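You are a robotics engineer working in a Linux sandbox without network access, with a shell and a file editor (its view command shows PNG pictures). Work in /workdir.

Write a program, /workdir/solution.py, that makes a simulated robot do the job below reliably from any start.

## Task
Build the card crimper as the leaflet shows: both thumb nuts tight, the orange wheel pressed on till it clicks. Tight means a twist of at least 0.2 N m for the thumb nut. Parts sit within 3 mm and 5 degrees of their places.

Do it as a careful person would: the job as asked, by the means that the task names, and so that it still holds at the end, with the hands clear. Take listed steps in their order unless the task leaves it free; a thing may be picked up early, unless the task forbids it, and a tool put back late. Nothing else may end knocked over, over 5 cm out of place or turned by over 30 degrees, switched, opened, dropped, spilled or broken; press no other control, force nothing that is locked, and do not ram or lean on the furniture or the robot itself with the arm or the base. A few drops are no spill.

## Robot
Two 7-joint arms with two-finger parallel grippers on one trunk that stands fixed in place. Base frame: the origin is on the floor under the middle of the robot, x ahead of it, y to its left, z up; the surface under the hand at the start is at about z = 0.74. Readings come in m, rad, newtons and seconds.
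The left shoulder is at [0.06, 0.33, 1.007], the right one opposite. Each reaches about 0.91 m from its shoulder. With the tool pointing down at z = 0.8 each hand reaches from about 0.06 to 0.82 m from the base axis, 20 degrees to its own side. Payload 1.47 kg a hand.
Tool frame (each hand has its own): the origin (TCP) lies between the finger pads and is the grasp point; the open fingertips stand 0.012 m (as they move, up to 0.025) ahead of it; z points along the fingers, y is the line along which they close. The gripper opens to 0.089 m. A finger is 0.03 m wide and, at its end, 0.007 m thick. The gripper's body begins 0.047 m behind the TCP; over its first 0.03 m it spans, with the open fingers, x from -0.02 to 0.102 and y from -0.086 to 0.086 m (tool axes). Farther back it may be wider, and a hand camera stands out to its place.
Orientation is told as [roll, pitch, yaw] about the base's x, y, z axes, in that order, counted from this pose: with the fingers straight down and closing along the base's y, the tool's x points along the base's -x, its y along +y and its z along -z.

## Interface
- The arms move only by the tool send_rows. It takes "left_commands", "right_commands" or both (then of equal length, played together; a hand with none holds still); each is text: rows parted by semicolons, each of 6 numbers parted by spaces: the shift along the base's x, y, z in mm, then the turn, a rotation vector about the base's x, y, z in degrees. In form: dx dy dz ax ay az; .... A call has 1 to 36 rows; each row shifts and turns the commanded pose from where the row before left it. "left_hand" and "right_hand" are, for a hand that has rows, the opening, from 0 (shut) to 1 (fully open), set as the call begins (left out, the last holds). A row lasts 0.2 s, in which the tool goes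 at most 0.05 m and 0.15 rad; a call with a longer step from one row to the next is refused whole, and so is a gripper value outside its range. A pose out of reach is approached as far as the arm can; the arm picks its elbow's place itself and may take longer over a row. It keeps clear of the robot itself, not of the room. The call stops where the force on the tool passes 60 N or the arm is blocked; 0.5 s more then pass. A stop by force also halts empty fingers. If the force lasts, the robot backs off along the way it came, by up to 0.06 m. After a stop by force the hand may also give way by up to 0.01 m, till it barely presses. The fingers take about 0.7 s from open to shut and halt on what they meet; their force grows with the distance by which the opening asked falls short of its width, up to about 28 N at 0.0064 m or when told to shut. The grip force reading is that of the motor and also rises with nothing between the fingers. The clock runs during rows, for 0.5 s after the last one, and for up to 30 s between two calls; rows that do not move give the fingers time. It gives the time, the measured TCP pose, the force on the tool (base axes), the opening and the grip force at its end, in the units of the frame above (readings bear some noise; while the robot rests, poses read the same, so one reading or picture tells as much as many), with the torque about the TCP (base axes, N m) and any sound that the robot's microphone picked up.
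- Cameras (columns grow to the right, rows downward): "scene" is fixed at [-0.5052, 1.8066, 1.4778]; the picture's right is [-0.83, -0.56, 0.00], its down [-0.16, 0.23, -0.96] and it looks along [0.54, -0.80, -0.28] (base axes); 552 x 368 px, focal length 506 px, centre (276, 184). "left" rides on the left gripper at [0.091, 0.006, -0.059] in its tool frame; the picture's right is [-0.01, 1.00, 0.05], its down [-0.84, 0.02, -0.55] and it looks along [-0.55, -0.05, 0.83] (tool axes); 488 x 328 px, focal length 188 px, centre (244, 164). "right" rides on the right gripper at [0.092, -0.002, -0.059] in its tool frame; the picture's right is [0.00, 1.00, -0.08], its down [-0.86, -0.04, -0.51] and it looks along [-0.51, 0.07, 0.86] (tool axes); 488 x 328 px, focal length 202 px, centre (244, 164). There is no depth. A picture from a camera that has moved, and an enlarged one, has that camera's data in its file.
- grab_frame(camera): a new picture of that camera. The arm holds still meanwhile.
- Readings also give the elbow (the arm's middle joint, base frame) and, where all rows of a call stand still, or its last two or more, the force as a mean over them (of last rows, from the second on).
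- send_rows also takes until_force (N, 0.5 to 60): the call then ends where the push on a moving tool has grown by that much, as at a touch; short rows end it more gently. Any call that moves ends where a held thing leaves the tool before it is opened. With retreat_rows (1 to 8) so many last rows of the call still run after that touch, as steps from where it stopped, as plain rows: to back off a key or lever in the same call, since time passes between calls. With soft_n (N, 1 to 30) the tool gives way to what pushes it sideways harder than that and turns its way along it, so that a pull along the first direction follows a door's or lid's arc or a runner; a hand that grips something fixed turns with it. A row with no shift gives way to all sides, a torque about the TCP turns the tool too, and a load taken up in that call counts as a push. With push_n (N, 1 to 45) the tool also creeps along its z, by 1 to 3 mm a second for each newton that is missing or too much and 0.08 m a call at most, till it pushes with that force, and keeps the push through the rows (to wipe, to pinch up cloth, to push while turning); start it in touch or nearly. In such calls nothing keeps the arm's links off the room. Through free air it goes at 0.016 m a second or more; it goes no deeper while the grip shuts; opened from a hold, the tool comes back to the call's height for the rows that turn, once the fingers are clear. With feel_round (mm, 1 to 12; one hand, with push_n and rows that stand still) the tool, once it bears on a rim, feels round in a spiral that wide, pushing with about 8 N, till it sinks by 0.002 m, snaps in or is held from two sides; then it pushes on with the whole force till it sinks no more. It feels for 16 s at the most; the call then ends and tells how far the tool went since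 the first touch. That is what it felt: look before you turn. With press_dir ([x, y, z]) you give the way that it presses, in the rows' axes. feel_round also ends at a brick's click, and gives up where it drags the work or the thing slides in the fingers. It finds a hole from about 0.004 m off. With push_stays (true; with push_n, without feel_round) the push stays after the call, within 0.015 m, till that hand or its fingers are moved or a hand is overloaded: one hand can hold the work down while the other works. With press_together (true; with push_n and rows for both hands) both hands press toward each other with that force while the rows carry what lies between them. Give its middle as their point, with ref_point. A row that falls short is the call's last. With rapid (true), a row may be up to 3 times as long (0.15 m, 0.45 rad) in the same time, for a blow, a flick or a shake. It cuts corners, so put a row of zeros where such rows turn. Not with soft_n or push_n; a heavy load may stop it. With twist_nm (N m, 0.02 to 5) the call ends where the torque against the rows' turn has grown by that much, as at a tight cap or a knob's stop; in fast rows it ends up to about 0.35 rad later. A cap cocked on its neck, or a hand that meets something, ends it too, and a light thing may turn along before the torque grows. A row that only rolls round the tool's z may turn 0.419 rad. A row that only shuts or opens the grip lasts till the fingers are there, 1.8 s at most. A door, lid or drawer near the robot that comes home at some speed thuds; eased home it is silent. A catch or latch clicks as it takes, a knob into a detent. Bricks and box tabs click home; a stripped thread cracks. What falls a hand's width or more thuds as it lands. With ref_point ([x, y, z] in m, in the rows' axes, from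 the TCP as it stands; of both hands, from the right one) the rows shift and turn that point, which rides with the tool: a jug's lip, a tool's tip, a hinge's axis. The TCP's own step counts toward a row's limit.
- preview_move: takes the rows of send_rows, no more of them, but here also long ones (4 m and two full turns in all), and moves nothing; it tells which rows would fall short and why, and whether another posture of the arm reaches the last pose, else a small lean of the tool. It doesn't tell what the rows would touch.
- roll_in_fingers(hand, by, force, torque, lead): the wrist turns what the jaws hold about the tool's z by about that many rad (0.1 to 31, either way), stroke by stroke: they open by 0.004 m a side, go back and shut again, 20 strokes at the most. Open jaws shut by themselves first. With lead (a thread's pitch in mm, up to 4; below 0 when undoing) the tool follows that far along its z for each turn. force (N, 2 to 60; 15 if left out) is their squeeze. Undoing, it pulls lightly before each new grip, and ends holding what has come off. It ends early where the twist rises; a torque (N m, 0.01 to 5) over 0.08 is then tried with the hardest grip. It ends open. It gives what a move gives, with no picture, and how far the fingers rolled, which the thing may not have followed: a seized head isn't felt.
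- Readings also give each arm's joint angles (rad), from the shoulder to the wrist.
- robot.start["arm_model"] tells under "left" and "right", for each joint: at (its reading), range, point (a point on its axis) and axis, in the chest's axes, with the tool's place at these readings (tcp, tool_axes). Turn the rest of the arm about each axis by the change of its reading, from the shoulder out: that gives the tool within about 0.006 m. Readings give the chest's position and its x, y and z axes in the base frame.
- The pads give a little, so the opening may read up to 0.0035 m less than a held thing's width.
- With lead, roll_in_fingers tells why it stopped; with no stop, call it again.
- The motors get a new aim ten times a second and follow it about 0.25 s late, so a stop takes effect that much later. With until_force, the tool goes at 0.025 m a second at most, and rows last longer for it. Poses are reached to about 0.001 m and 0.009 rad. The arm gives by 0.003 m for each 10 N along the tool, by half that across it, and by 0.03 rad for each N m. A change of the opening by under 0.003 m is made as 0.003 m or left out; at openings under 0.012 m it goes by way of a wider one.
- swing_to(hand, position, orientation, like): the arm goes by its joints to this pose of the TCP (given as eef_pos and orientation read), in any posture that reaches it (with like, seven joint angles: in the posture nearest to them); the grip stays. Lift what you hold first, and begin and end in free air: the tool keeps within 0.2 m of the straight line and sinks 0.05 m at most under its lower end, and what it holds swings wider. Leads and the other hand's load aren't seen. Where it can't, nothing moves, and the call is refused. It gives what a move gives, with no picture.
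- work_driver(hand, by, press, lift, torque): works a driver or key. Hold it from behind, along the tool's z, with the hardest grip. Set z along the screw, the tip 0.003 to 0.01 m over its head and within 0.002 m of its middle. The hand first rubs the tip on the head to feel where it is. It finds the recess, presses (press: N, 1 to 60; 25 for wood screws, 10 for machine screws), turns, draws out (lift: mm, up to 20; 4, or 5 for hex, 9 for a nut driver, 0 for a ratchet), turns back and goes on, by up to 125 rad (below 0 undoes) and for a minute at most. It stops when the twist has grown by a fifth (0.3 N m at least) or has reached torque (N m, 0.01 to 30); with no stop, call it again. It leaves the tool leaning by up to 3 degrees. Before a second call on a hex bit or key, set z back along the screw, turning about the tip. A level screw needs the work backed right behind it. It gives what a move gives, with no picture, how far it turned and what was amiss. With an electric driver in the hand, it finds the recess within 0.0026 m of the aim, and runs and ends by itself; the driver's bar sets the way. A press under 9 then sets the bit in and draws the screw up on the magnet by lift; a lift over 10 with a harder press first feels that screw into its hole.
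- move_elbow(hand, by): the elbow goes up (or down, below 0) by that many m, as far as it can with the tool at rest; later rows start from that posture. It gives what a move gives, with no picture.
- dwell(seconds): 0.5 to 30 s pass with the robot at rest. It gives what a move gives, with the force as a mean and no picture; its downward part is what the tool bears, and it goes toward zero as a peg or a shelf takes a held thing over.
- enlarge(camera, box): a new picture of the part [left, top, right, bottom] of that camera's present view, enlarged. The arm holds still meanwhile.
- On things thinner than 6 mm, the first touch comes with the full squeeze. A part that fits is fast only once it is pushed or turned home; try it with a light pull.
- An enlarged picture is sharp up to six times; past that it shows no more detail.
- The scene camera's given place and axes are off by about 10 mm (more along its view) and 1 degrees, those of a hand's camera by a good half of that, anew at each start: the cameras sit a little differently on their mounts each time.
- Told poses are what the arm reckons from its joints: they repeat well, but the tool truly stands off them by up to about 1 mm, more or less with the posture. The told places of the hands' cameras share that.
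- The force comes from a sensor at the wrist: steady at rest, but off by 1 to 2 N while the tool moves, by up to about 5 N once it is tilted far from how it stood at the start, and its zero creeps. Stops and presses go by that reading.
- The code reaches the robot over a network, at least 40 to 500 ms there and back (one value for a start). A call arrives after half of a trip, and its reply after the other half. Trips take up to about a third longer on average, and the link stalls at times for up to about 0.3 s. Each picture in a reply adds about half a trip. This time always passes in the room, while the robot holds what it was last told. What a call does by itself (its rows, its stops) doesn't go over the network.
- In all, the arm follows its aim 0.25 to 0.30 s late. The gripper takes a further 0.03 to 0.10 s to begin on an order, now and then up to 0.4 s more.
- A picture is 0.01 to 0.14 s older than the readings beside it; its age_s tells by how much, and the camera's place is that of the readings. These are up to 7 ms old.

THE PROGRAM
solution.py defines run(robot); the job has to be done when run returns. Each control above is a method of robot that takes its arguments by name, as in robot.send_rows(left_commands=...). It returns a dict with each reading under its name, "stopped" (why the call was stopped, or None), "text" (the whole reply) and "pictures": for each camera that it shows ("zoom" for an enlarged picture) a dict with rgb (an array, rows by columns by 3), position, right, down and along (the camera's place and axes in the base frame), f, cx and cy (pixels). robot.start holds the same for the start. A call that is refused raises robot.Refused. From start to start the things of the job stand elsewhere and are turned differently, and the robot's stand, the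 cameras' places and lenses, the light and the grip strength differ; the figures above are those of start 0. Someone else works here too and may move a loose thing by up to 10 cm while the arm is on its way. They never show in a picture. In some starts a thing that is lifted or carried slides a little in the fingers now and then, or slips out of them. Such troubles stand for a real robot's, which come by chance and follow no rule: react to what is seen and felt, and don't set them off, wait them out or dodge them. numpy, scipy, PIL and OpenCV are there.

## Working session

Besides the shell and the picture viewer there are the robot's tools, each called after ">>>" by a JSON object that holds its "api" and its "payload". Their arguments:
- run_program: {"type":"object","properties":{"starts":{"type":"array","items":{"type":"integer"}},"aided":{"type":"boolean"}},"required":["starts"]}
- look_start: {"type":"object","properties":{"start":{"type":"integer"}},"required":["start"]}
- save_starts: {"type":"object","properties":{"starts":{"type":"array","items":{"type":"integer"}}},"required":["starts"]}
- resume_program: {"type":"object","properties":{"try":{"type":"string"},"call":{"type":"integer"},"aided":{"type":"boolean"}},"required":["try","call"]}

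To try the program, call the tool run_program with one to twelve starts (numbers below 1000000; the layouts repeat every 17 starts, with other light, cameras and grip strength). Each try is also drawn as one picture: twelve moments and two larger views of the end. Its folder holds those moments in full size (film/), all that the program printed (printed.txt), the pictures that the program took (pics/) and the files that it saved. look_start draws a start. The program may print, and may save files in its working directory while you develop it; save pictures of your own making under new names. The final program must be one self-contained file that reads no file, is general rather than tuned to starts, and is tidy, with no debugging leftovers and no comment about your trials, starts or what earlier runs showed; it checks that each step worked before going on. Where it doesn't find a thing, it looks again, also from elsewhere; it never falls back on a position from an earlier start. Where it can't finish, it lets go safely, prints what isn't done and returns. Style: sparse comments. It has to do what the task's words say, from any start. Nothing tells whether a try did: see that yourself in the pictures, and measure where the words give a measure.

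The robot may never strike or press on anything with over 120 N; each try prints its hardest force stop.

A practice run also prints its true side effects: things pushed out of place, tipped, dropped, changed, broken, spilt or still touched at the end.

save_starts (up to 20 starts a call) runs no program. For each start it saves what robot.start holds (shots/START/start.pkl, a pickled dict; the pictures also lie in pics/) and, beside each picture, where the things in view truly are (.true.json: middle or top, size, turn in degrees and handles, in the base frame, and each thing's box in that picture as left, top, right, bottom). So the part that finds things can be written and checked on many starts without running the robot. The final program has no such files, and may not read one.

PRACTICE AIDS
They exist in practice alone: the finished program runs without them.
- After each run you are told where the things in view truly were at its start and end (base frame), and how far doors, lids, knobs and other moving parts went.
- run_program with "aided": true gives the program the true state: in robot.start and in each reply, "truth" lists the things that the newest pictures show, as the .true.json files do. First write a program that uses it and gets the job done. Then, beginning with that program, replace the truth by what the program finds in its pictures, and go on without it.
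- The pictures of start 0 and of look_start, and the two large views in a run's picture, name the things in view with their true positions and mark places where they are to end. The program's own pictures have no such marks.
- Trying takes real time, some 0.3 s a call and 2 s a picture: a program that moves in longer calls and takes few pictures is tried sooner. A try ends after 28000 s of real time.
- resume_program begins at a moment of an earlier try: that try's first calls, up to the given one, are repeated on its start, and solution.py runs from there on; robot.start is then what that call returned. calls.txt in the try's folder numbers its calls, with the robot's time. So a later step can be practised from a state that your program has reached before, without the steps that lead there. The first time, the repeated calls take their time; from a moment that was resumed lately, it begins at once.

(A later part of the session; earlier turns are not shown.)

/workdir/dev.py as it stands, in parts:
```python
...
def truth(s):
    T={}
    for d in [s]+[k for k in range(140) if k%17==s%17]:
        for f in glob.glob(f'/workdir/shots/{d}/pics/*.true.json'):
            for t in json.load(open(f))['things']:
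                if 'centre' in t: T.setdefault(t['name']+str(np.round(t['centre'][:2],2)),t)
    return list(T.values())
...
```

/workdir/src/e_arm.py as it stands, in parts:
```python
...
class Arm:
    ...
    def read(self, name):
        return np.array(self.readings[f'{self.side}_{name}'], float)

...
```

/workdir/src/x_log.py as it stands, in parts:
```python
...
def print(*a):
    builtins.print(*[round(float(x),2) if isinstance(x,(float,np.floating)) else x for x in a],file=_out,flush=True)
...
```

```bash
cd /workdir && cat src/d_find.py src/e_arm.py
```

```text
# ---------------------------------------------------------------- finding things

def patches(view, colour, height, smallest=60):
    """Outlines of the patches of a colour, cast onto a level plane."""
    mask = cv2.morphologyEx((view.colour(colour) > 0.5).astype(np.uint8), cv2.MORPH_CLOSE, np.ones((3, 3)))
    mask = cv2.morphologyEx(mask, cv2.MORPH_OPEN, cv2.getStructuringElement(cv2.MORPH_ELLIPSE, (9, 9)))
    contours = cv2.findContours(mask, cv2.RETR_EXTERNAL, cv2.CHAIN_APPROX_NONE)[0]
    return [view.cast(c[:, 0], height)[:, :2].astype(np.float32) for c in contours if cv2.contourArea(c) > smallest]


def spot_base(view, table):
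    """Rough pose of the teal plate, up to a quarter turn."""
    for patch in sorted(patches(view, 'teal', table + 10), key=cv2.contourArea, reverse=True):
        centre, size, yaw = cv2.minAreaRect(patch)
        if 115 < min(size) and max(size) < 210 and cv2.contourArea(patch) > 0.6 * size[0] * size[1]:
            return shift(*centre, table) @ turn(yaw * Z)
    return None


def rod_support(items):
    """The worst view's support of the plate, and the mean support of the rods and pins."""
    found = [(item[1].owner[index] == 0, score) for item in items for index, score in [support(*item)]]
    return (min(score[plate].sum() / max(plate.sum(), 20) for plate, score in found),
            np.mean([score[~plate].sum() / max((~plate).sum(), 20) for plate, score in found]))


def finger_items(view, mount):
    return [(view, PAD, inv(mount) @ finger, []) for finger in finger_poses(view.gap)]


def mount_from_fingers(view):
    """The camera's place on the hand, from a picture of the fingers."""
    def scene(x):
        return finger_items(view, nudged(view.arm.told_mount, x))

    fits = [fit_edges(scene, [10, 10, 10, 0.6, 0.6, 0.6], (40, 28, 20, 14, 10, 7, 5, 3, 2), [x, 0, z, 0, 0, 0])
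            for x in (-9, 0, 9) for z in range(-20, 21, 5)]
    return nudged(view.arm.told_mount, max(fits, key=lambda x: mean_support(scene(x))))


def calibrate(base_views, finger_views, base, scale, quarters):
    """Fits the base's pose, the kit's scale and the true mounts of the cameras."""
    arms = [view.arm for view in finger_views]
    shape = Shape(PIECES['base'], step=3.0)

    def state(x, start):
        mounts = {arm: nudged(arm.told_mount, x[7 + 6 * i:13 + 6 * i]) for i, arm in enumerate(arms)}
        return nudged(start, x[:6]), scale + x[6] / 100, mounts

    def scene(x, start):
        pose, s, mounts = state(x, start)
        items = [(v, shape, inv(v.tool @ mounts[v.arm]) @ pose @ np.diag([s, s, s, 1]), []) for v in base_views]
        return items + [item for v in finger_views for item in finger_items(v, mounts[v.arm])]

    spread = [8, 8, 8, 0, 0, 3, 4] + [10, 10, 10, 0.6, 0.6, 0.6] * len(arms)
    known = np.concatenate([np.zeros(7)] + [between(arm.told_mount, arm.mount) for arm in arms])
    fits = []
    for quarter in quarters:
        start = base @ turn(90 * quarter * Z)
        x = fit_edges(lambda x: scene(x, start)[:len(base_views)], spread[:7] + [0] * 6 * len(arms), (28, 20, 14, 10), known)
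        x = fit_edges(lambda x: scene(x, start), spread, (10, 7, 7, 5, 3, 2, 2), x)
        fits.append((*state(x, start), rod_support(scene(x, start)[:len(base_views)])))
    return max(fits, key=lambda fit: sum(fit[3]))


def sweep(view, points, spots):
    """Pixels of some points, shifted to each spot in turn."""
    back = inv(view.pose)
    return view.pixels((points @ back[:3, :3].T)[None] + apply(back, spots)[:, None]).astype(np.float32)


def painted(views, kind, points, spots):
    """The share of the points that show the part's colour, when they are shifted to each spot."""
    paint, seen = np.zeros((2, len(spots)))
    for view in views:
        pixels = sweep(view, points, spots)
        paint += view.lookup(view.colour(PAINT[kind]), pixels).mean(1)
        seen += view.lookup(view.clear(), pixels).mean(1)
    return paint / (seen + 0.3)


def inner_points(kind, shape):
    points = shape.skin - 2 * shape.skin_normal
    return points[abs(points[:, 0]) < 38] if 'roller' in kind else points


def match(views, shape, pose, spots, step):
    """How well a shape fits the pictures' edges when its pose is shifted to each of these neighbouring spots."""
    edges, seen = np.zeros((2, len(spots)))
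    for view in views:
        eye = apply(inv(pose), view.pose[:3, 3] - spots.mean(0))
        index = shape.edges_seen(eye)
        index = index[np.linspace(0, len(index) - 1, 60).astype(int)]
        points = apply(pose, shape.edge[index])
        ends = sweep(view, np.vstack([points, points + shape.tangent[index] @ pose[:3, :3].T]), spots.mean(0)[None])[0]
        bearing = np.round((heading((ends[60:] - ends[:60]).T) + 90) / 180 * BEARINGS).astype(int) % BEARINGS
        shrink = max(1.0, round(1.5 ** round(np.log(0.4 * step * view.f / norm(eye)) / np.log(1.5)), 2))
        maps = view.edge_maps(shrink)
        pixels = sweep(view, points, spots)
        column, row = (np.clip(((pixels[..., k] + 0.5) / shrink).astype(int), 0, maps.shape[2 - k] - 1) for k in (0, 1))
        inside = view.inside(pixels)
        edges += (maps[bearing, row, column] * inside).mean(1)
        seen += inside.mean(1)
    return edges / (seen + 0.3)


def guesses(views, kind, shape, poses, middle, reach, count):
    """The likeliest of these poses of a part, each tried at every spot within reach of the middle."""
    step = search_step(shape)
    ticks = np.arange(-reach, reach + step, step)
    spots = np.stack(np.meshgrid(ticks + middle[0], ticks + middle[1], [0]), -1).reshape(-1, 3)
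    inner = inner_points(kind, shape)
    inner = inner[::len(inner) // 16]
    heights = np.unique(np.round([apply(pose, inner)[:, 2].mean() / 5 for pose in poses])) * 5
    coloured = np.any([painted(views, kind, height * Z[None], spots) > 0.45 for height in heights], axis=0)
    slack = max(shape.distance(shape.middle), 0) + 5
    spots = spots[ndimage.maximum_filter(coloured.reshape(len(ticks), -1), 1 + 2 * int(slack / step + 1)).ravel()]
    tiles = ((spots[:, :2] - middle[:2] + reach) // 90) @ (1, 100)
    found = []
    for pose in poses:
        paint = painted(views, kind, apply(pose, inner), spots)
        likely = paint > max(0.4, 0.7 * paint.max(initial=0))
        for tile in np.unique(tiles[likely]):
            near = spots[likely & (tiles == tile)]
            showing = [view for view in views if view.inside(view.project(near + pose[:3, 3]), -20).any()]
            scores = match(showing, shape, pose, near, step) * paint[likely & (tiles == tile)]
            for _ in range(2):
                best = scores.argmax()
                found.append((scores[best], shift(*near[best]) @ pose))
                scores = scores * (norm(near - near[best], axis=1) > 0.7 * shape.radius)
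    chosen = []
    for _, pose in sorted(found, key=lambda entry: -entry[0]):
        if sum(norm(apply(pose, shape.middle) - apply(other, shape.middle)) < 0.7 * shape.radius for other in chosen) < 10:
            chosen.append(pose)
            if len(chosen) == count:
                break
    return chosen


def search_step(shape):
    return 1.5 + shape.radius / 20


def rest_poses(kind, shape, table, scale, effort):
    """Poses in which a part may lie over the origin; with more effort, odder ones."""
    usual, odd = RESTS[kind]
    rests = [(turn(vector), period) for vector, period in usual + odd * (effort > 0)]
    if effort > 1:
        rests += [(turn(24 * axis) @ rest, 360) for rest, period in rests for axis in (X, Y, -X, -Y)[:1 + period // 100]]
    stride = np.degrees(2 * search_step(shape) / shape.radius)
    poses = []
    for (rest, period), height in itertools.product(rests, PERCHES.get(kind, (0, 9))):
        pose = rest @ shift(*-shape.middle)
        pose = shift(z=table + height * scale - apply(pose, shape.corners)[:, 2].min()) @ pose
        poses += [turn(yaw * Z) @ pose for yaw in np.linspace(0, period, int(period / stride) + 1, endpoint=False)]
    return poses


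def thing_items(views, shape, pose, others):
    items = []
    for view in views:
        back = inv(view.pose)
        items.append((view, shape, back @ pose, view.fingers() + [(other, back @ place, 0.0) for other, place in others]))
    return items


def refine(views, thing, others=(), spread=(6, 6, 4, 8, 8, 10), reaches=(5, 3, 2, 2)):
    """The thing fitted to the pictures' edges, with a score from 0 to 1. Reaches are in mm."""
    views = [view for view in views if view.inside(view.project(thing.middle), -10)]
    if not views:
        return Thing(thing.kind, *thing)
    others = [other for other in others if norm(other.middle - thing.middle) < other.shape.radius + thing.shape.radius + 40]
    centred, offset = thing.pose @ shift(*thing.shape.middle), shift(*-thing.shape.middle)
    zoom = max(1.0, np.mean([view.f / norm(view.pose[:3, 3] - thing.middle) for view in views]))
    reaches = [reach * zoom for reach in reaches] + [reach for reach in (5, 3, 2) if reach < reaches[-1] * zoom]
    x = fit_edges(lambda x: thing_items(views, thing.shape, nudged(centred, x) @ offset, others), spread, reaches)
    pose = nudged(centred, x) @ offset
    inner = apply(pose, inner_points(thing.kind, thing.shape))
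    paint = []
    for view in views:
        pixels = view.project(inner)
        shown = view.lookup(view.clear(), pixels) > 0
        for shape, place in others:
            shown &= ~shape.hides(apply(inv(place), inner), apply(inv(place), view.pose[:3, 3]))
        paint.extend(view.lookup(view.colour(PAINT[thing.kind]), pixels[shown]))
    score = mean_support(thing_items(views, thing.shape, pose, others)) * np.sum(paint) / (len(paint) + 0.1 * len(inner))
    return Thing(thing.kind, thing.shape, pose, score)


def levelled(views, thing, others):
    """The thing set flat on its nearest face, if the pictures allow it."""
    axes = np.vstack([thing.pose[:3, :3].T, -thing.pose[:3, :3].T])
    up = axes[axes[:, 2].argmax()]
    centred = nudged(thing.pose @ shift(*thing.shape.middle), np.r_[0, 0, 0, unit(np.cross(up, Z)) * angle(up, Z)])
    flat = refine(views, Thing(thing.kind, thing.shape, centred @ shift(*-thing.shape.middle)), others, (6, 6, 4, 0, 0, 10), (2, 2))
    return flat if flat.score > thing.score - 0.03 else thing


def detect(views, kind, shape, poses, middle, reach, others, count):
    """Up to so many parts of a kind, the surest first."""
    fits = [refine(views, Thing(kind, shape, pose), others) for pose in guesses(views, kind, shape, poses, middle, reach, 20 * count)]
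    found = []
    for thing in sorted(fits, key=lambda thing: -thing.score):
        inner = apply(thing.pose, inner_points(kind, shape))
        overlap = sum(np.mean(other.distance(apply(inv(pose), inner)) < 0) for other, pose in found + list(others))
        if len(found) < count and overlap < 0.06:
            found.append(levelled(views, thing, list(others) + found))
    return found


# ---------------------------------------------------------------- arms

DOWN = np.diag([-1.0, 1.0, -1.0, 1.0])
OPEN = 88.9


def upright_tool(position, yaw):
    return shift(*position) @ turn(yaw * Z) @ DOWN


def glide(start, goal, stride, swing=8.0, eased=False):
    """Poses on the straight way from start to goal, one for each row."""
    way = between(start, goal)
    count = int(max(norm(way[:3]) / stride, norm(way[3:]) / swing)) + 1
    pace = np.r_[0.3, 0.65, np.ones(count - 1), 0.65, 0.3] if eased and count > 1 else np.ones(count)
    return [nudged(start, t * way) for t in np.cumsum(pace) / pace.sum()]


class Arm:
    def __init__(self, robot, side, readings):
        self.robot, self.side, self.readings = robot, side, readings
        self.sign = 1 if side == 'left' else -1
        model = robot.start['arm_model'][side]
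        chest = shift(*np.array(readings['chest position']) * 1000)
        self.points, self.axes = apply(chest, np.array(model['point']) * 1000), unit(np.array(model['axis']))
        self.zero, self.limits = np.array(model['at']), np.array(model['range'])
        self.tcp = chest @ frame(np.array(model['tcp']) * 1000, model['tool_axes'][2], model['tool_axes'][1])
        self.aim = self.pose
        self.told_mount = inv(self.pose) @ camera_pose(robot.start['pictures'][side])
        self.mount, self.grey, self.load = self.told_mount, np.full(3, 100.0), None

    def read(self, name):
        return np.array(self.readings[f'{self.side}_{name}'], float)

    @property
    def pose(self):
        T = shift(*self.read('eef_pos') * 1000)
        T[:3, :3] = Rotation.from_euler('xyz', self.read('orientation')).as_matrix()
        return T @ DOWN

    @property
    def gap(self):
        return float(self.read('finger_gap')) * 1000

    @property
    def joints(self):
        return self.read('joint angles')

    def bodies(self, tool):
        """The gripper and what it holds, at this pose."""
        return gripper(tool, self.gap) + ([(self.load.shape, tool @ self.load.pose)] if self.load else [])

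    def call(self, control, **arguments):
        reply = getattr(self.robot, control)(**arguments)
        self.readings.update(reply)
        return reply

    def chain(self, joints):
        T, points, axes = np.eye(4), [], []
        for point, axis, change in zip(self.points, self.axes, np.degrees(joints - self.zero)):
            points.append(apply(T, point))
            axes.append(T[:3, :3] @ axis)
            hinge = turn(axis * change)
            hinge[:3, 3] = point - hinge[:3, :3] @ point
            T = T @ hinge
        return T @ self.tcp, np.array(points), np.array(axes)

    def posture(self, goal):
        """Joint angles that reach the goal with the elbow up and with room at every joint, or None."""
        wrist = apply(goal, (0, 0, -240)) - self.points[0]
        if not 200 < norm(wrist) < 730:
            return None
        joints = np.array([-self.sign * np.radians(heading(wrist)), 0.2, 0, 1.7, 0, 1.25, 0])
        joints[6] = np.radians(self.sign * rotvec(goal @ inv(self.chain(joints)[0]))[2])
        for _ in range(12):
            tool, points, axes = self.chain(joints)
            miss = between(tool, goal)
            if norm(miss) < 0.5:
                joints[6] = np.radians(wrap(np.degrees(joints[6])))
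                free = np.all((joints > self.limits[:, 0] + 0.2) & (joints < self.limits[:, 1] - 0.2))
                return joints if free and joints[3] > 0.65 and joints[5] > 0.15 else None
            J = np.c_[np.cross(axes, tool[:3, 3] - points) / 300, axes].T * [1, 1, 0, 1, 1, 1, 1]
            step = J.T @ np.linalg.solve(J @ J.T + 1e-3 * np.eye(6), miss * np.repeat([1 / 300, np.pi / 180], 3))
            joints = joints + step / max(1.0, norm(step) / 0.8)
        return None

    def can_follow(self, poses):
        postures = [self.posture(pose) for pose in poses]
        return all(p is not None for p in postures) and abs(np.diff(postures, axis=0)).max() < 1.5

    def outward(self, point):
        return unit((point - self.points[0]) * [1, 1, 0])

    def send(self, poses, gap=None, rest=0, **options):
        """Plays the poses as rows. Returns why they were stopped, or None."""
        poses = list(poses)
        poses += [poses[-1] if poses else self.aim] * rest
        if gap is not None:
            options[f'{self.side}_hand'] = float(np.clip(gap / OPEN, 0, 1))
        for first in range(0, len(poses), 36):
            rows = []
            for pose in poses[first:first + 36]:
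                rows.append(np.round(between(self.aim, pose), 1) + 0.0)
                self.aim = nudged(self.aim, rows[-1])
            text = '; '.join(' '.join(f'{v:.1f}' for v in row) for row in rows)
            reply = self.call('send_rows', **{f'{self.side}_commands': text}, **options)
            stopped = reply['stopped'] or ('out of reach' if 'out of reach' in reply['text'] else None)
            if stopped or 'push_n' in options or 'soft_n' in options:
                self.aim = self.pose
            if stopped:
                return stopped
        return None

    def move(self, goal, stride=30.0, rest=0, gap=None):
        """A straight move through free air."""
        stopped = self.send(glide(self.aim, goal, stride, eased=True), gap, rest)
        if stopped and norm(between(self.pose, goal)) > 5:
            raise Failed(f'the {self.side} arm did not arrive: {stopped}')

    def swing(self, goal):
        """A long move, made by the joints so that the elbow stays up."""
        try:
            reply = self.call('swing_to', hand=self.side, position=(goal[:3, 3] / 1000).tolist(),
                              orientation=Rotation.from_matrix((goal @ DOWN)[:3, :3]).as_euler('xyz').tolist(),
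                              like=self.posture(goal).tolist())
        except self.robot.Refused as refusal:
            raise Failed(f'the {self.side} arm cannot get there: {refusal}')
        self.aim = self.pose
        if norm(between(self.pose, goal)) > 8:
            raise Failed(f'the {self.side} arm did not arrive: {reply["stopped"]}')

    def vantage(self, target, yaw, distance, lowest, slant=28.0):
        """A reachable pose from which the camera sees the target, leaning toward the shoulder if need be."""
        sight = self.mount[:3, 3] + distance * (turn(-slant * Y)[:3, 2])
        for lean, spin in itertools.product(range(0, 50, 6), (0, 15, -15, 30, -30)):
            leaning = turn(lean * np.cross(self.outward(target), Z))
            pose = shift(*target) @ leaning @ turn((yaw + spin) * Z) @ DOWN @ shift(*-sight)
            pose[2, 3] = max(pose[2, 3], lowest)
            if self.posture(pose) is not None:
                return pose
        raise Failed('no place to look from')

    def grip(self, gap, rest=4):
        self.send([], gap, rest)

    def look(self, points=None, limit=4.0):
        """A picture, enlarged round these points."""
        if points is None:
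            return View(self.robot.grab_frame(camera=self.side)['pictures'][self.side], self)
        full = self.robot.start['pictures'][self.side]
        size = np.array(full['rgb'].shape[1::-1], float)
        local = apply(inv(self.pose @ self.mount), points)
        pixels = np.clip(local[:, :2] / np.maximum(local[:, 2:], 1) * full['f'] + [full['cx'], full['cy']], 0, size)
        extent = np.ceil(size * np.clip(((np.ptp(pixels, axis=0) + 12) / size).max(), 1 / limit, 1))
        if extent[0] > 0.93 * size[0]:
            return self.look()
        corner = np.clip(np.round((pixels.min(0) + pixels.max(0) - extent) / 2), 0, size - extent)
        reply = self.robot.enlarge(camera=self.side, box=[int(v) for v in (*corner, *corner + extent)])
        return View(reply['pictures']['zoom'], self)
```

```bash
cd /workdir && cat src/f_grasp.py src/g_bench.py src/x_log.py t2.py dev.py det.py show.py
```

```text
# ---------------------------------------------------------------- grasps

ANY_PITCH = [a + b for a in (0, 90, 180, -90) for b in (0, 8, -8, 16, -16, 22, -22, 28, -28, 36, -36)]
# Middle, closing axis, width, how far the fingertips may reach past the middle, and the cost of choosing it.
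PINCHES = {
    'cheek': [((0, 0, 68), Y, 64, (12, 5, 1), 0), ((0, 0, 68), X, 16, (12, 5), 25),
              ((0, 0, 42), Y, 64, (5, 1), 30), ((0, 0, 20), X, 16, (12,), 40)],
    'drive roller': [((0, 0, 0), Y, 27, (10, 6), 0)],
    'red roller': [((0, 0, 0), Y, 27, (10, 6), 0)],
    'block': [((0, 0, 15), X, 22.5, (6, 3, 0), 0), ((0, 0, 15), Y, 19.8, (6, 3, 0), 10)],
    'feed table': [((x, 0, 37.4), Y, 31.6, (10, 5), abs(x)) for x in (0, 14, -14)]
                  + [((30 * a, 0, 15), X, 20, (8, 3), 20) for a in SIDES] + [((0, 0, 37.4), Z, 5.7, (6,), 60)],
    'top bar': [((x, 0, 4), Y, 46, (3, 1, -1), abs(x)) for x in (0, 14, -14)],
    'nut': [((0, 0, 11.5), Y, 27.5, (6, 3, 0.5), 0)],
    'wheel': [((0, 0, 15), Y, 41.6, (6, 3, 0), 0)],
}
HALF_TURN = [np.eye(4), turn(180 * Z)]
ROLLS = [turn(a * X) for a in range(-32, 33, 8)]
SYMMETRIES = {
    'cheek': HALF_TURN, 'block': HALF_TURN, 'feed table': HALF_TURN, 'top bar': [np.eye(4)],
    'drive roller': ROLLS, 'red roller': [a @ b for a in HALF_TURN for b in ROLLS],
    'nut': [turn(a * Z) for a in range(0, 360, 15)], 'wheel': [turn(a * Z) for a in range(0, 360, 15)],
}


class Grasp:
    """The tool's pose in a part's frame, with the width that the fingers meet."""

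    def __init__(self, pinch, scale, side, pitch, roll, bite):
        middle, axis, width, bites, cost = pinch
        self.width, self.roll = width * scale, roll
        self.cost = cost + 2 * abs(roll) + 4 * (bites[0] - bite)
        square = frame(np.array(middle) * scale, Y if axis[2] else -Z, side * axis)
        self.tool = square @ turn(pitch * Y) @ turn(roll * X) @ shift(z=bite * scale - tip(self.width))


def grasps_at(pinches, scale, rolls=(0,)):
    return [Grasp(pinch, scale, *choice) for pinch in pinches
            for choice in itertools.product(SIDES, ANY_PITCH, rolls, pinch[3])]


def lean(tool):
    return angle(tool[:3, 2], -Z)


def towed(base, pin, way):
    """Where the base ends when this pin is pulled toward the robot: it swivels a little, like a trailer."""
    goal = apply(base, pin) - way * X
    for _ in range(10):
        x, y, _ = base[:3, :3] @ pin
        base = base @ turn(np.degrees(way / 10 * y / (x * x + y * y + 80 ** 2)) * Z)
    return shift(*goal - apply(base, pin)) @ base


# ---------------------------------------------------------------- the workbench

class Bench:
    """What is known of the table and the things on it, and how the hands get about."""

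    def __init__(self, robot):
        self.robot = robot
        readings = dict(robot.start)
        self.left, self.right = self.arms = Arm(robot, 'left', readings), Arm(robot, 'right', readings)
        self.table, self.scale, self.shapes = 740.0, 1.0, None
        self.base = self.origin = self.busy = None
        self.built, self.loose, self.boards = [], [], []

    def crimper(self):
        return [Thing(kind, self.shapes[kind], self.base @ place) for kind, place in [('base', np.eye(4))] + self.built]

    def obstacles(self, but=None):
        return [thing for thing in self.crimper() + self.loose + self.boards if thing is not but]

    def within_bounds(self, bodies):
        """Above the table, short of the leaflet and of the walls."""
        x, y, z = (corners(bodies) - (0, 0, self.table)).T
        sideways = (abs(y) < 480) | (abs(y - self.origin[1]) < 590)
        return np.all((z > 0.8) & sideways & (x > 150) & (x < self.origin[0] + 270 + 0.7 * z))

    def raised(self, arm, pose):
        """The nearest reachable pose at which the hand and its load are above everything."""
        lift = max(0.0, self.table + 145 - corners(arm.bodies(pose))[:, 2].min())
        for back in (0, 8, 16, 30, 50, -20, -50):
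            high = shift(*lift * Z - back * arm.outward(pose[:3, 3])) @ pose
            if arm.posture(high) is not None:
                return high
        return None

    def rise(self, arm):
        high = self.raised(arm, arm.aim)
        if high is None:
            high = shift(z=max(0.0, self.table + 170 - arm.aim[2, 3])) @ arm.aim
        if high[2, 3] > arm.aim[2, 3] + 3:
            arm.move(high)

    def park(self, arm):
        self.rise(arm)
        middle = 0 if self.origin is None else self.origin[1] / 2
        arm.swing(upright_tool((310, middle + 380 * arm.sign, self.table + 270), 180))
        self.busy = None

    def travel(self, arm, goal, rest=2, gap=None, alone=True):
        """Takes the hand to the goal, over the top of things; the other hand makes way."""
        if alone and self.busy not in (None, arm):
            self.park(self.busy)
        self.busy = arm
        joints, over = arm.posture(goal), self.raised(arm, goal)
        if joints is None or over is None:
            raise Failed(f'out of the {arm.side} arm\'s reach')
        if abs(joints - arm.joints).max() > 0.3 or norm(between(arm.aim, goal)[:2]) > 15:
            self.rise(arm)
            arm.swing(over)
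        arm.move(goal, rest=rest, gap=gap)

    def look_at(self, arm, target, yaw, distance, points, slant=28.0):
        self.travel(arm, arm.vantage(target, yaw * arm.sign, distance, self.table + 175, slant), gap=OPEN)
        return arm.look(points)

    def overview(self, arm, attempt=0):
        x, y = ((440, 90), (500, -20), (330, 60))[attempt % 3]
        self.travel(arm, upright_tool((x, y * arm.sign, self.table + 300), 5 * arm.sign), gap=OPEN)
        return arm.look()

    def base_views(self, arm, yaws):
        bounds = apply(self.base, np.vstack([box(95, 95, (0, 10)), box(65, 65, (0, 130))]))
        return [self.look_at(arm, self.base[:3, 3] + 30 * Z, yaw, distance, bounds) for yaw, distance in yaws]

    def measure_up(self):
        """Finds the base, and with it the table's height, the kit's scale and the cameras' mounts."""
        for arm in self.arms:
            self.park(arm)
        base_views, finger_views = [], []
        for arm in self.arms:
            self.robot.tag = 'finger'
            self.travel(arm, shift(350, 60 * arm.sign, self.table + 170) @ turn(20 * arm.sign * Z) @ turn(22 * Y) @ DOWN, 4, 36)
            finger_views.append(arm.look(apply(arm.pose, box(22, 38, (-20, 38)))))
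            arm.mount = mount_from_fingers(finger_views[-1])
            for attempt in range(4):
                self.robot.tag = 'over'
                base = spot_base(self.overview(arm, attempt), self.table)
                if base is None:
                    continue
                known = bool(base_views) and attempt == 0
                self.base = self.base if known else base
                self.robot.tag = 'base'
                base_views = base_views * known + self.base_views(arm, ((0, 330), (50, 230), (120, 240)))
                self.base, scale, mounts, quality = calibrate(base_views, finger_views, self.base, self.scale, range(1 if known else 4))
                print('calib', self.base[:3, 3], heading(self.base[:3, 0]), scale, np.array(quality), [between(h.told_mount, m) for h, m in mounts.items()])
                if min(quality) > 0.45:
                    break
            else:
                raise Failed('the base was not found')
            self.table, self.scale = self.base[2, 3], scale
            for view in base_views:
                view.arm.mount = mounts[view.arm]
        self.shapes, self.origin = kit_shapes(self.scale), self.base[:3, 3].copy()

    def crimper_items(self, view, base, screens=()):
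        camera = inv(view.pose)
        parts = [(self.shapes[kind], camera @ base @ place, -0.03) for kind, place in [('base', np.eye(4))] + self.built]
        return [(view, *part[:2], view.fingers() + list(screens) + [p for p in parts if p is not part]) for part in parts]

    def track_base(self, views, reaches=(10, 7, 5, 3, 2), start=None, screens=()):
        """The base's pose near where it was thought to be, and how well the pictures bear it out."""
        start = self.base if start is None else start

        def scene(x):
            return [item for view in views for item in self.crimper_items(view, nudged(start, x), screens)]

        x = fit_edges(scene, [10, 10, 0, 0, 0, 8], reaches)
        return nudged(start, x), mean_support(scene(x))

    def find_base(self, arm):
        for attempt in range(4):
            if attempt:
                spotted = spot_base(self.overview(arm, attempt + 1), self.table)
                self.base = self.base if spotted is None else spotted
            views = self.base_views(arm, [(40 + 50 * attempt, 280)])
            fits = [self.track_base(views, (28, 20, 14, 10, 7, 5, 3, 2), self.base @ turn(90 * quarter * Z)) for quarter in range(4)]
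            base, quality = max(fits, key=lambda fit: fit[1])
            print('find_base', base[:3, 3], heading(base[:3, 0]), np.array([f[1] for f in fits]))
            if quality > 0.45:
                self.base = base
                return
        raise Failed('the base was not found')

    def opening(self, arm, tool, width, obstacles, part):
        """The widest of some openings with which the hand gets to this pose untouched, or None."""
        if not self.within_bounds(gripper(tool, width)) or clearance(gripper(tool, width), obstacles) < 0.8:
            return None
        for gap in np.minimum(width + np.array([20, 12, 6]), OPEN):
            ways = [gripper(tool @ shift(z=-back), gap) for back in (0, 15, 35)]
            if all(clearance(way[:1], obstacles + [part]) > 4 and clearance(way[1:], obstacles + [part]) > 0.8 for way in ways):
                return gap if arm.can_follow([tool @ shift(z=-45), tool, shift(z=25) @ tool]) else None
        return None

    def draw_base_near(self):
        """Pulls the base out from between the boards by one of its pins, to where both hands reach it."""
        for _ in range(5):
            way = self.base[0, 3] - np.clip(self.origin[0] - 200, 380, 460)
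            if way < 25:
                return
            arm, pin, tool, gap = self.tow_hold(way)
            self.robot.tag = 'drag'
            self.travel(arm, tool @ shift(z=-45), gap=gap)
            base, quality = self.track_base([arm.look(corners(self.crimper()))])
            print('tow', arm.side, pin, lean(tool), gap, way, between(self.base, base), quality)
            if quality > 0.4:
                tool, self.base = shift(*apply(base, pin) - apply(self.base, pin)) @ tool, base
                arm.move(tool @ shift(z=-16))
                if not arm.send(glide(arm.aim, tool, 5), rest=1, until_force=10):
                    arm.grip(0)
                    arm.send(glide(arm.aim, shift(-way) @ arm.aim, 10, eased=True), rest=1)
                    print('  gap', arm.gap)
                    self.base = towed(base, pin, tool[0, 3] - arm.pose[0, 3])
                    arm.grip(gap)
                arm.move(arm.aim @ shift(z=-30))
            print('  predicted', self.base[:3, 3], heading(self.base[:3, 0]))
            self.find_base(arm)
        raise Failed('the base could not be drawn near')

    def tow_hold(self, way):
        choices = []
        for pin, arm in itertools.product(np.array(PINS) * self.scale, self.arms):
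            slant = angle((self.base[:3, :3] @ pin) * [1, 1, 0], -X)
            pinch = apply(self.base, pin) / self.scale, X, 5.7, (10, 8, 6), slant + 3 * (arm is not self.busy)
            choices += [(grasp.cost + lean(grasp.tool), arm, pin, grasp) for grasp in grasps_at([pinch], self.scale)
                        if lean(grasp.tool) < 25]
        for _, arm, pin, grasp in sorted(choices, key=lambda choice: choice[0]):
            gap = self.opening(arm, grasp.tool, grasp.width, [], self.crimper()[0])
            end = shift(-way) @ grasp.tool
            if gap and arm.can_follow([grasp.tool, end]) and clearance(
                    gripper(end, gap), [(self.shapes['base'], towed(self.base, pin, way))]) > 0.8:
                return arm, pin, grasp.tool, gap
        raise Failed('no way to take hold of the base')

    def survey_views(self, arm):
        middle = self.origin + (55 - 10 * arm.sign, 255 * arm.sign, 20)
        views = []
        for yaw in (100, 25, -55):
            self.travel(arm, arm.vantage(middle, yaw * arm.sign, 490, self.table + 200, 24), gap=OPEN)
            level = shift(*middle) @ turn(heading(arm.aim[:3, 0]) * Z)
            views += [arm.look(apply(level, box((-70 * a, 220 * a), 200, 0))) for a in SIDES]
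        return views


import pickle, time, sys, builtins, traceback
np.set_printoptions(precision=2, suppress=True, linewidth=200)
_out=open('log.txt','w')
def print(*a):
    builtins.print(*[round(float(x),2) if isinstance(x,(float,np.floating)) else x for x in a],file=_out,flush=True)
class Logged:
    def __init__(s, robot, verbose=False):
        s.r=robot; s.start=robot.start; s.Refused=robot.Refused; s.n=0; s.log=[]; s.tag=''; s.last=dict(robot.start); s.verbose=verbose; s.state=None; s.states={}
    def __getattr__(s, name):
        def f(**a):
            r=getattr(s.r,name)(**a); s.n+=1
            s.last.update({k:v for k,v in r.items() if k!='pictures'})
            s.log.append(dict(n=s.n,name=name,args=a,tag=s.tag,reply=r,read={k:v for k,v in s.last.items() if k not in('pictures','text','arm_model')}))
            extra=[l.replace('; the commanded pose is now the measured one','').replace(' (the readings are from after the stop)','') for l in r['text'].split('\n') if not l.startswith(('left_','right_','chest','t:','taken','stops so far','truth')) and 'joints allow' not in l and 'times; it has' not in l]
            if s.verbose and name not in('enlarge','grab_frame'):
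                h='left' if ('left_commands' in a or a.get('hand')=='left') else 'right'; g=lambda k:np.array(r[h+'_'+k])
                extra.insert(0,f"{(g('eef_pos')*1000).round(1)} {np.degrees(g('orientation')).round(1)} F{g('contact_force')} M{g('moment')} gap {g('finger_gap')*1000:.1f}")
            if extra: print(f'   [{s.n}]',' | '.join(extra)[:500])
            return r
        return f
    def save(s): pickle.dump(dict(start=s.start,log=s.log,state=s.state,states=s.states),open('log.pkl','wb'))
def run(robot):
    robot=Logged(robot)
    try:
        b=Bench(robot); b.measure_up(); b.draw_base_near()
        robot.state=dict(base=b.base,origin=b.origin,table=b.table,scale=b.scale,mounts={a.side:a.mount for a in b.arms},grey={a.side:a.grey for a in b.arms})
        for arm in sorted(b.arms,key=lambda a:a is not b.busy):
            robot.tag='survey'; b.survey_views(arm)
    finally: robot.save()
import pickle,sys,glob,json,os,time
for _f in sorted(glob.glob('/workdir/src/[a-w]_*.py')): exec(compile(open(_f).read(),_f,'exec'))
np.set_printoptions(precision=2,suppress=True,linewidth=200)
def read_pose(r,h):
    T=shift(*np.array(r[h+'_eef_pos'])*1000); T[:3,:3]=Rotation.from_euler('xyz',r[h+'_orientation']).as_matrix()@np.diag([-1.,1,-1]); return T
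class FakeArm:
    def __init__(s,start,h):
        s.side=h; s.gap=88.9; s.grey=np.full(3,100.)
        s.told_mount=inv(read_pose(start,h))@camera_pose(start['pictures'][h]) if h!='scene' else np.eye(4)
        s.mount=s.told_mount.copy()
def draw(items,out='/tmp/m.png',cols=3,k=1.5,crop=False):
    ims={};bb={}
    for view,shape,local,screens in items:
        if id(view) not in ims: ims[id(view)]=cv2.resize((255*(view.rgb/255.)**0.75).astype(np.uint8),None,fx=k,fy=k,interpolation=cv2.INTER_CUBIC); bb[id(view)]=[]
        if shape is None: continue
        idx,px,n=outline(view,shape,local,screens)
        for p in px:
            q=(p+0.5)*k-0.5; bb[id(view)].append(q)
            cv2.circle(ims[id(view)],(int(q[0]*16),int(q[1]*16)),8,(0,255,0),-1,cv2.LINE_AA,4)
    L=[]
    for key,i in ims.items():
        if crop and bb[key]:
            b=np.array(bb[key]); lo=np.maximum(b.min(0)-20,0).astype(int); hi=(b.max(0)+20).astype(int); i=i[lo[1]:hi[1],lo[0]:hi[0]]
        L.append(i)
    tile(L,out,cols)
def tile(L,out='/tmp/m.png',cols=3):
    h=max(i.shape[0] for i in L);w=max(i.shape[1] for i in L);cols=min(cols,len(L))
    M=np.zeros((h*((len(L)+cols-1)//cols),w*cols,3),np.uint8)
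    for j,i in enumerate(L): M[(j//cols)*h:(j//cols)*h+i.shape[0],(j%cols)*w:(j%cols)*w+i.shape[1]]=i if i.ndim==3 else i[...,None]
    cv2.imwrite(out,M[...,::-1])
def load(d):
    D=pickle.load(open(sorted(glob.glob(f'/workdir/runs/{d}*/log.pkl'),key=len)[0],'rb')); st=D['start']
    arms={h:FakeArm(st,h) for h in('left','right','scene')}; V=[]
    for h,m in ((D.get('state') or {}).get('mounts') or {}).items(): arms[h].mount=m
    for e in D['log']:
        if e['name'] in('enlarge','grab_frame'):
            h=e['args']['camera']; arms[h].gap=e['read'].get(h+'_finger_gap',0)*1000
            v=View(list(e['reply']['pictures'].values())[0],arms[h]); v.tag=e['tag']; v.n=e['n']; v.truth=e['reply'].get('truth'); V.append(v)
    return D,arms,V
def gam(i,g=0.7): return (255*(i/255.)**g).astype(np.uint8)
def truth(s):
    T={}
    for d in [s]+[k for k in range(140) if k%17==s%17]:
        for f in glob.glob(f'/workdir/shots/{d}/pics/*.true.json'):
            for t in json.load(open(f))['things']:
                if 'centre' in t: T.setdefault(t['name']+str(np.round(t['centre'][:2],2)),t)
    return list(T.values())
def load2(d):
    D,arms,V=load(d); S=D['state']
    for h in S['mounts']: arms[h].mount=S['mounts'][h]
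    return D,arms,V,S
KIND={'slotted cheek':'cheek','bearing block':'block','feed table':'feed table','long drive roller':'drive roller','red roller':'red roller','top bar':'top bar','thumb nut':'nut','hand wheel':'wheel','peg board':'board','roller board':'board'}
def true_things(s,shapes):
    out=[]
    for t in truth(s):
        if t['name'] in KIND:
            k=KIND[t['name']]; sh=shapes[k]; c=np.array(t['centre'])*1000
            if any(o.kind==k and norm(o.middle-c)<30 for o in out): continue
            P=shift(*c)@turn((t['yaw']-90*('roller' in k))*Z)@shift(*-sh.middle)
            if k=='board': P[2,3]=t['foot_top_z'][0]*1000
            o=Thing(k,sh,P); o.tilt=t.get('tilt',0) if 'roller' not in k else 0; out.append(o)
    return out
RUNS=[f'017_start{s}' for s in (0,1,3,5,7,9,10,12,14,16)]
exec(open('/workdir/dev.py').read())
for d in sys.argv[1:]:
    D,arms,V,S=load2(d); sh=kit_shapes(S['scale']); T=true_things(int(d.split('start')[1]),sh); items=[]
    for h,sg,kinds in(('left',1,(('board',1),('top bar',1),('feed table',2),('cheek',2))),('right',-1,(('board',1),('red roller',1),('drive roller',1),('wheel',1),('block',2),('nut',2)))):
        views=[v for v in V if v.tag=='survey' and v.arm.side==h]; mid=S['origin']+(55-10*sg,255*sg,0); found=[]; line=[]
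        for k,n in kinds:
            t0=time.time()
            f=detect(views,k,sh[k],rest_poses(k,sh[k],S['table'],S['scale'],0),mid,100 if k=='board' else 240,found,n+1)
            found+=f[:n]; txt=[]
            for t in f:
                c=[o for o in T if o.kind==k]; e=min([norm(o.middle-t.middle) for o in c]+[999])
                txt.append(f"{t.score:.2f}/{e:.0f}"+(f"T{angle(t.pose[:3,2],Z):.0f}" if t.pose[2,2]<.9999 else ''))
            line.append(f"{k[:5]} {' '.join(txt)} {time.time()-t0:.0f}s")
        err=np.median([min([t.middle-o.middle for o in T],key=norm) for t in found],0)
        print(d[9:],err.round(1),' | '.join(line),flush=True)
        for t in found: items+=thing_items(views[::2],t.shape,t.pose,[o for o in found if o is not t])
    draw(items,out=f'/tmp/d{d[9:]}.png',k=1.35)
exec(open('/workdir/dev.py').read())
D=pickle.load(open(glob.glob(f'/workdir/runs/{sys.argv[1]}/log.pkl')[0],'rb'))
for e in D['log']:
    if int(sys.argv[2])<=e['n']<=int(sys.argv[3]) and e['name'] not in('enlarge','grab_frame'):
        a=e['args']; h='left' if ('left_commands' in a or a.get('hand')=='left') else 'right'
        r=e['reply']; g=lambda k:np.array(r[h+'_'+k])
        print(e['n'],e['name'][:5],h[0],round(r['t'],1),(g('eef_pos')*1000).round(1),np.degrees(g('orientation')).round(1),'F',g('contact_force'),'M',g('moment'),'gap',round(g('finger_gap')*1000,1),g('grip_force'),(r['stopped'] or '')[:70])
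```

View /tmp/d5.png

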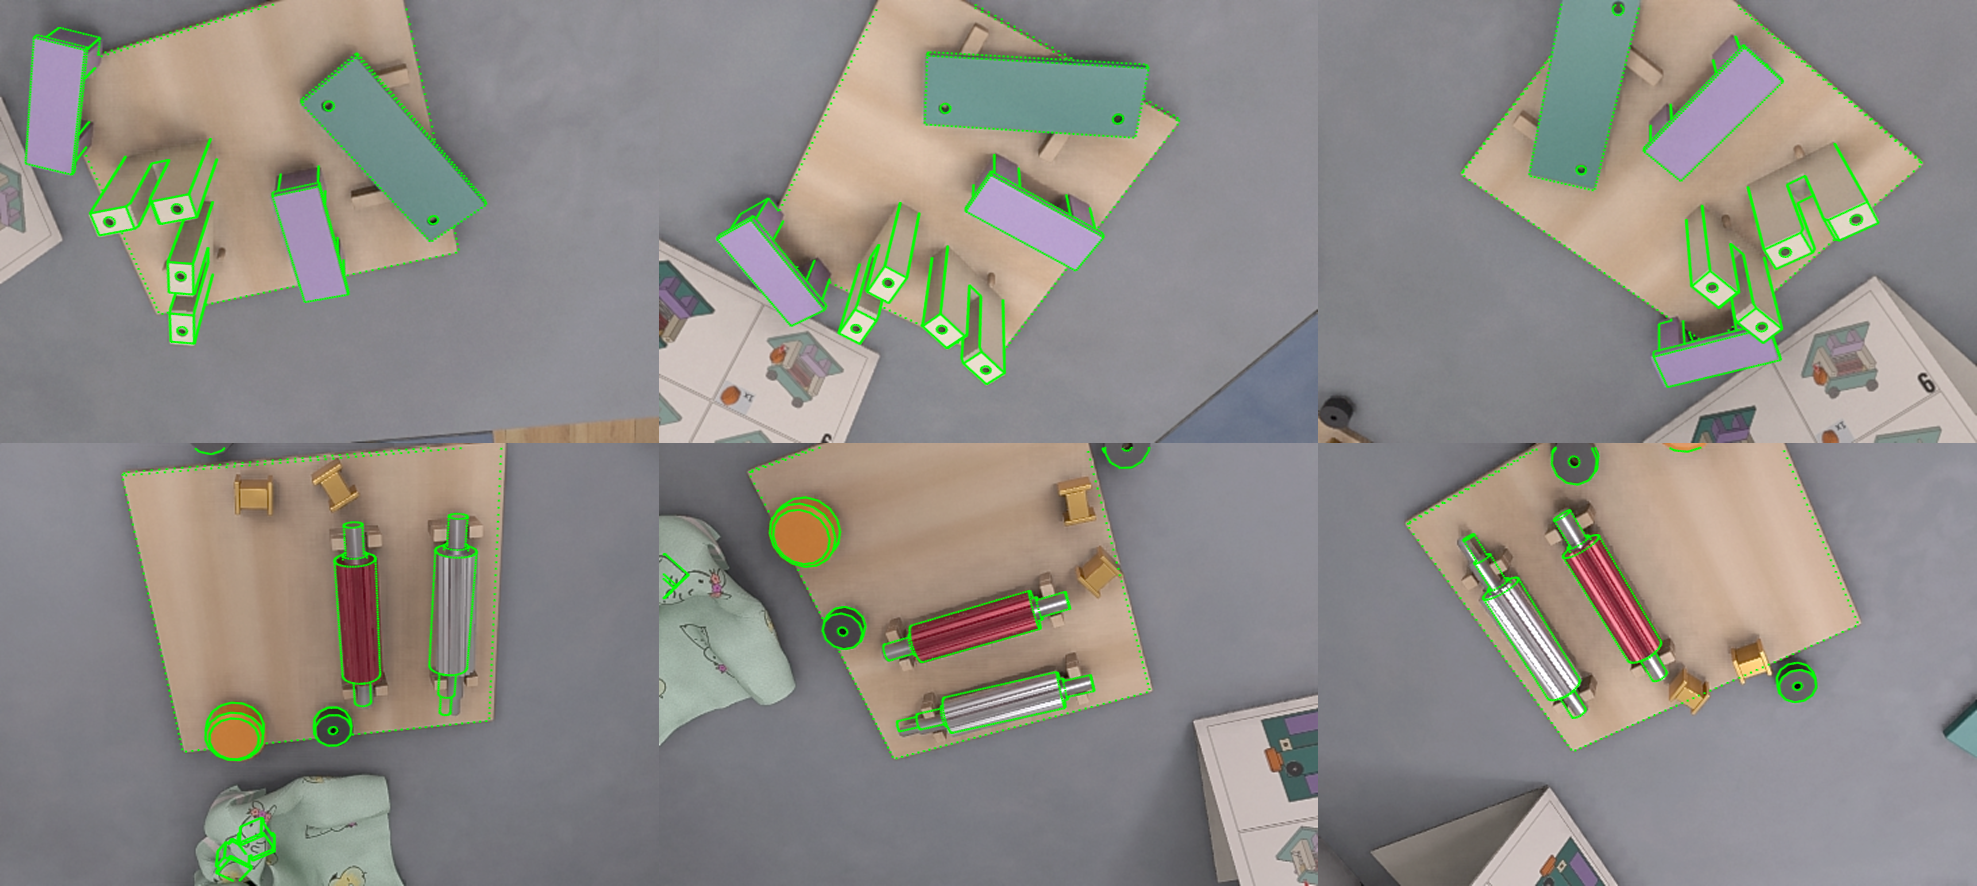

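```bash
cd /workdir && ls runs | tr '\n' ' '; python3 - <<'E'
exec(open('/workdir/dev.py').read())
for t in truth(5): print({k:v for k,v in t.items() if k not in('box',)})
E
```

```text
002_start1 003_start11 004_start11 005_start11 007_start11 008_start14 011_start0 011_start1 012_start0 012_start8 013_start8 014_start8 015_start0 015_start1 015_start8 016_start0 016_start8 017_start0 017_start1 017_start10 017_start12 017_start14 017_start16 017_start3 017_start5 017_start7 017_start9 {'name': 'crimper base', 'centre': [0.615, -0.014, 0.793], 'size': [0.168, 0.157, 0.124], 'yaw': 100.0, 'tilt': 0, 'foot_top_z': [0.732, 0.855]}
{'name': 'slotted cheek', 'centre': [0.765, 0.295, 0.785], 'size': [0.017, 0.067, 0.088], 'yaw': -21.0, 'tilt': 0, 'foot_top_z': [0.741, 0.829]}
{'name': 'bearing block', 'centre': [0.634, -0.188, 0.753], 'size': [0.024, 0.021, 0.025], 'yaw': -8.0, 'tilt': 0, 'foot_top_z': [0.741, 0.766]}
{'name': 'feed table', 'centre': [0.81, 0.154, 0.762], 'size': [0.092, 0.034, 0.042], 'yaw': -121.0, 'tilt': 0, 'foot_top_z': [0.741, 0.783]}
{'name': 'slotted cheek', 'centre': [0.763, 0.224, 0.785], 'size': [0.017, 0.067, 0.088], 'yaw': 86.0, 'tilt': 0, 'foot_top_z': [0.741, 0.829]}
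{'name': 'bearing block', 'centre': [0.686, -0.187, 0.753], 'size': [0.024, 0.021, 0.025], 'yaw': 116.0, 'tilt': 0, 'foot_top_z': [0.741, 0.766]}
{'name': 'feed table', 'centre': [0.677, 0.301, 0.762], 'size': [0.092, 0.034, 0.042], 'yaw': 87.0, 'tilt': 0, 'foot_top_z': [0.741, 0.783]}
{'name': 'long drive roller', 'centre': [0.762, -0.292, 0.762], 'size': [0.027, 0.027, 0.155], 'yaw': -1.0, 'tilt': 90, 'foot_top_z': [0.747, 0.777]}
{'name': 'red roller', 'centre': [0.694, -0.282, 0.762], 'size': [0.027, 0.027, 0.138], 'yaw': 179.0, 'tilt': 90, 'foot_top_z': [0.747, 0.777]}
{'name': 'top bar', 'centre': [0.605, 0.257, 0.758], 'size': [0.142, 0.048, 0.008], 'yaw': -65.0, 'tilt': 0, 'foot_top_z': [0.754, 0.762]}
{'name': 'thumb nut', 'centre': [0.667, -0.373, 0.75], 'size': [0.029, 0.029, 0.018], 'yaw': 162.0, 'tilt': 0, 'foot_top_z': [0.741, 0.759]}
{'name': 'thumb nut', 'centre': [0.613, -0.147, 0.74], 'size': [0.029, 0.029, 0.018], 'yaw': 56.0, 'tilt': 0, 'foot_top_z': [0.732, 0.749]}
{'name': 'hand wheel', 'centre': [0.593, -0.364, 0.754], 'size': [0.044, 0.044, 0.026], 'yaw': 179.0, 'tilt': 0, 'foot_top_z': [0.741, 0.767]}
{'name': 'peg board', 'centre': [0.702, 0.248, 0.743], 'size': [0.22, 0.251, 0.022], 'yaw': -91.0, 'tilt': 0, 'foot_top_z': [0.732, 0.754]}
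{'name': 'roller board', 'centre': [0.674, -0.281, 0.748], 'size': [0.22, 0.251, 0.032], 'yaw': -91.0, 'tilt': 0, 'foot_top_z': [0.732, 0.764]}
```

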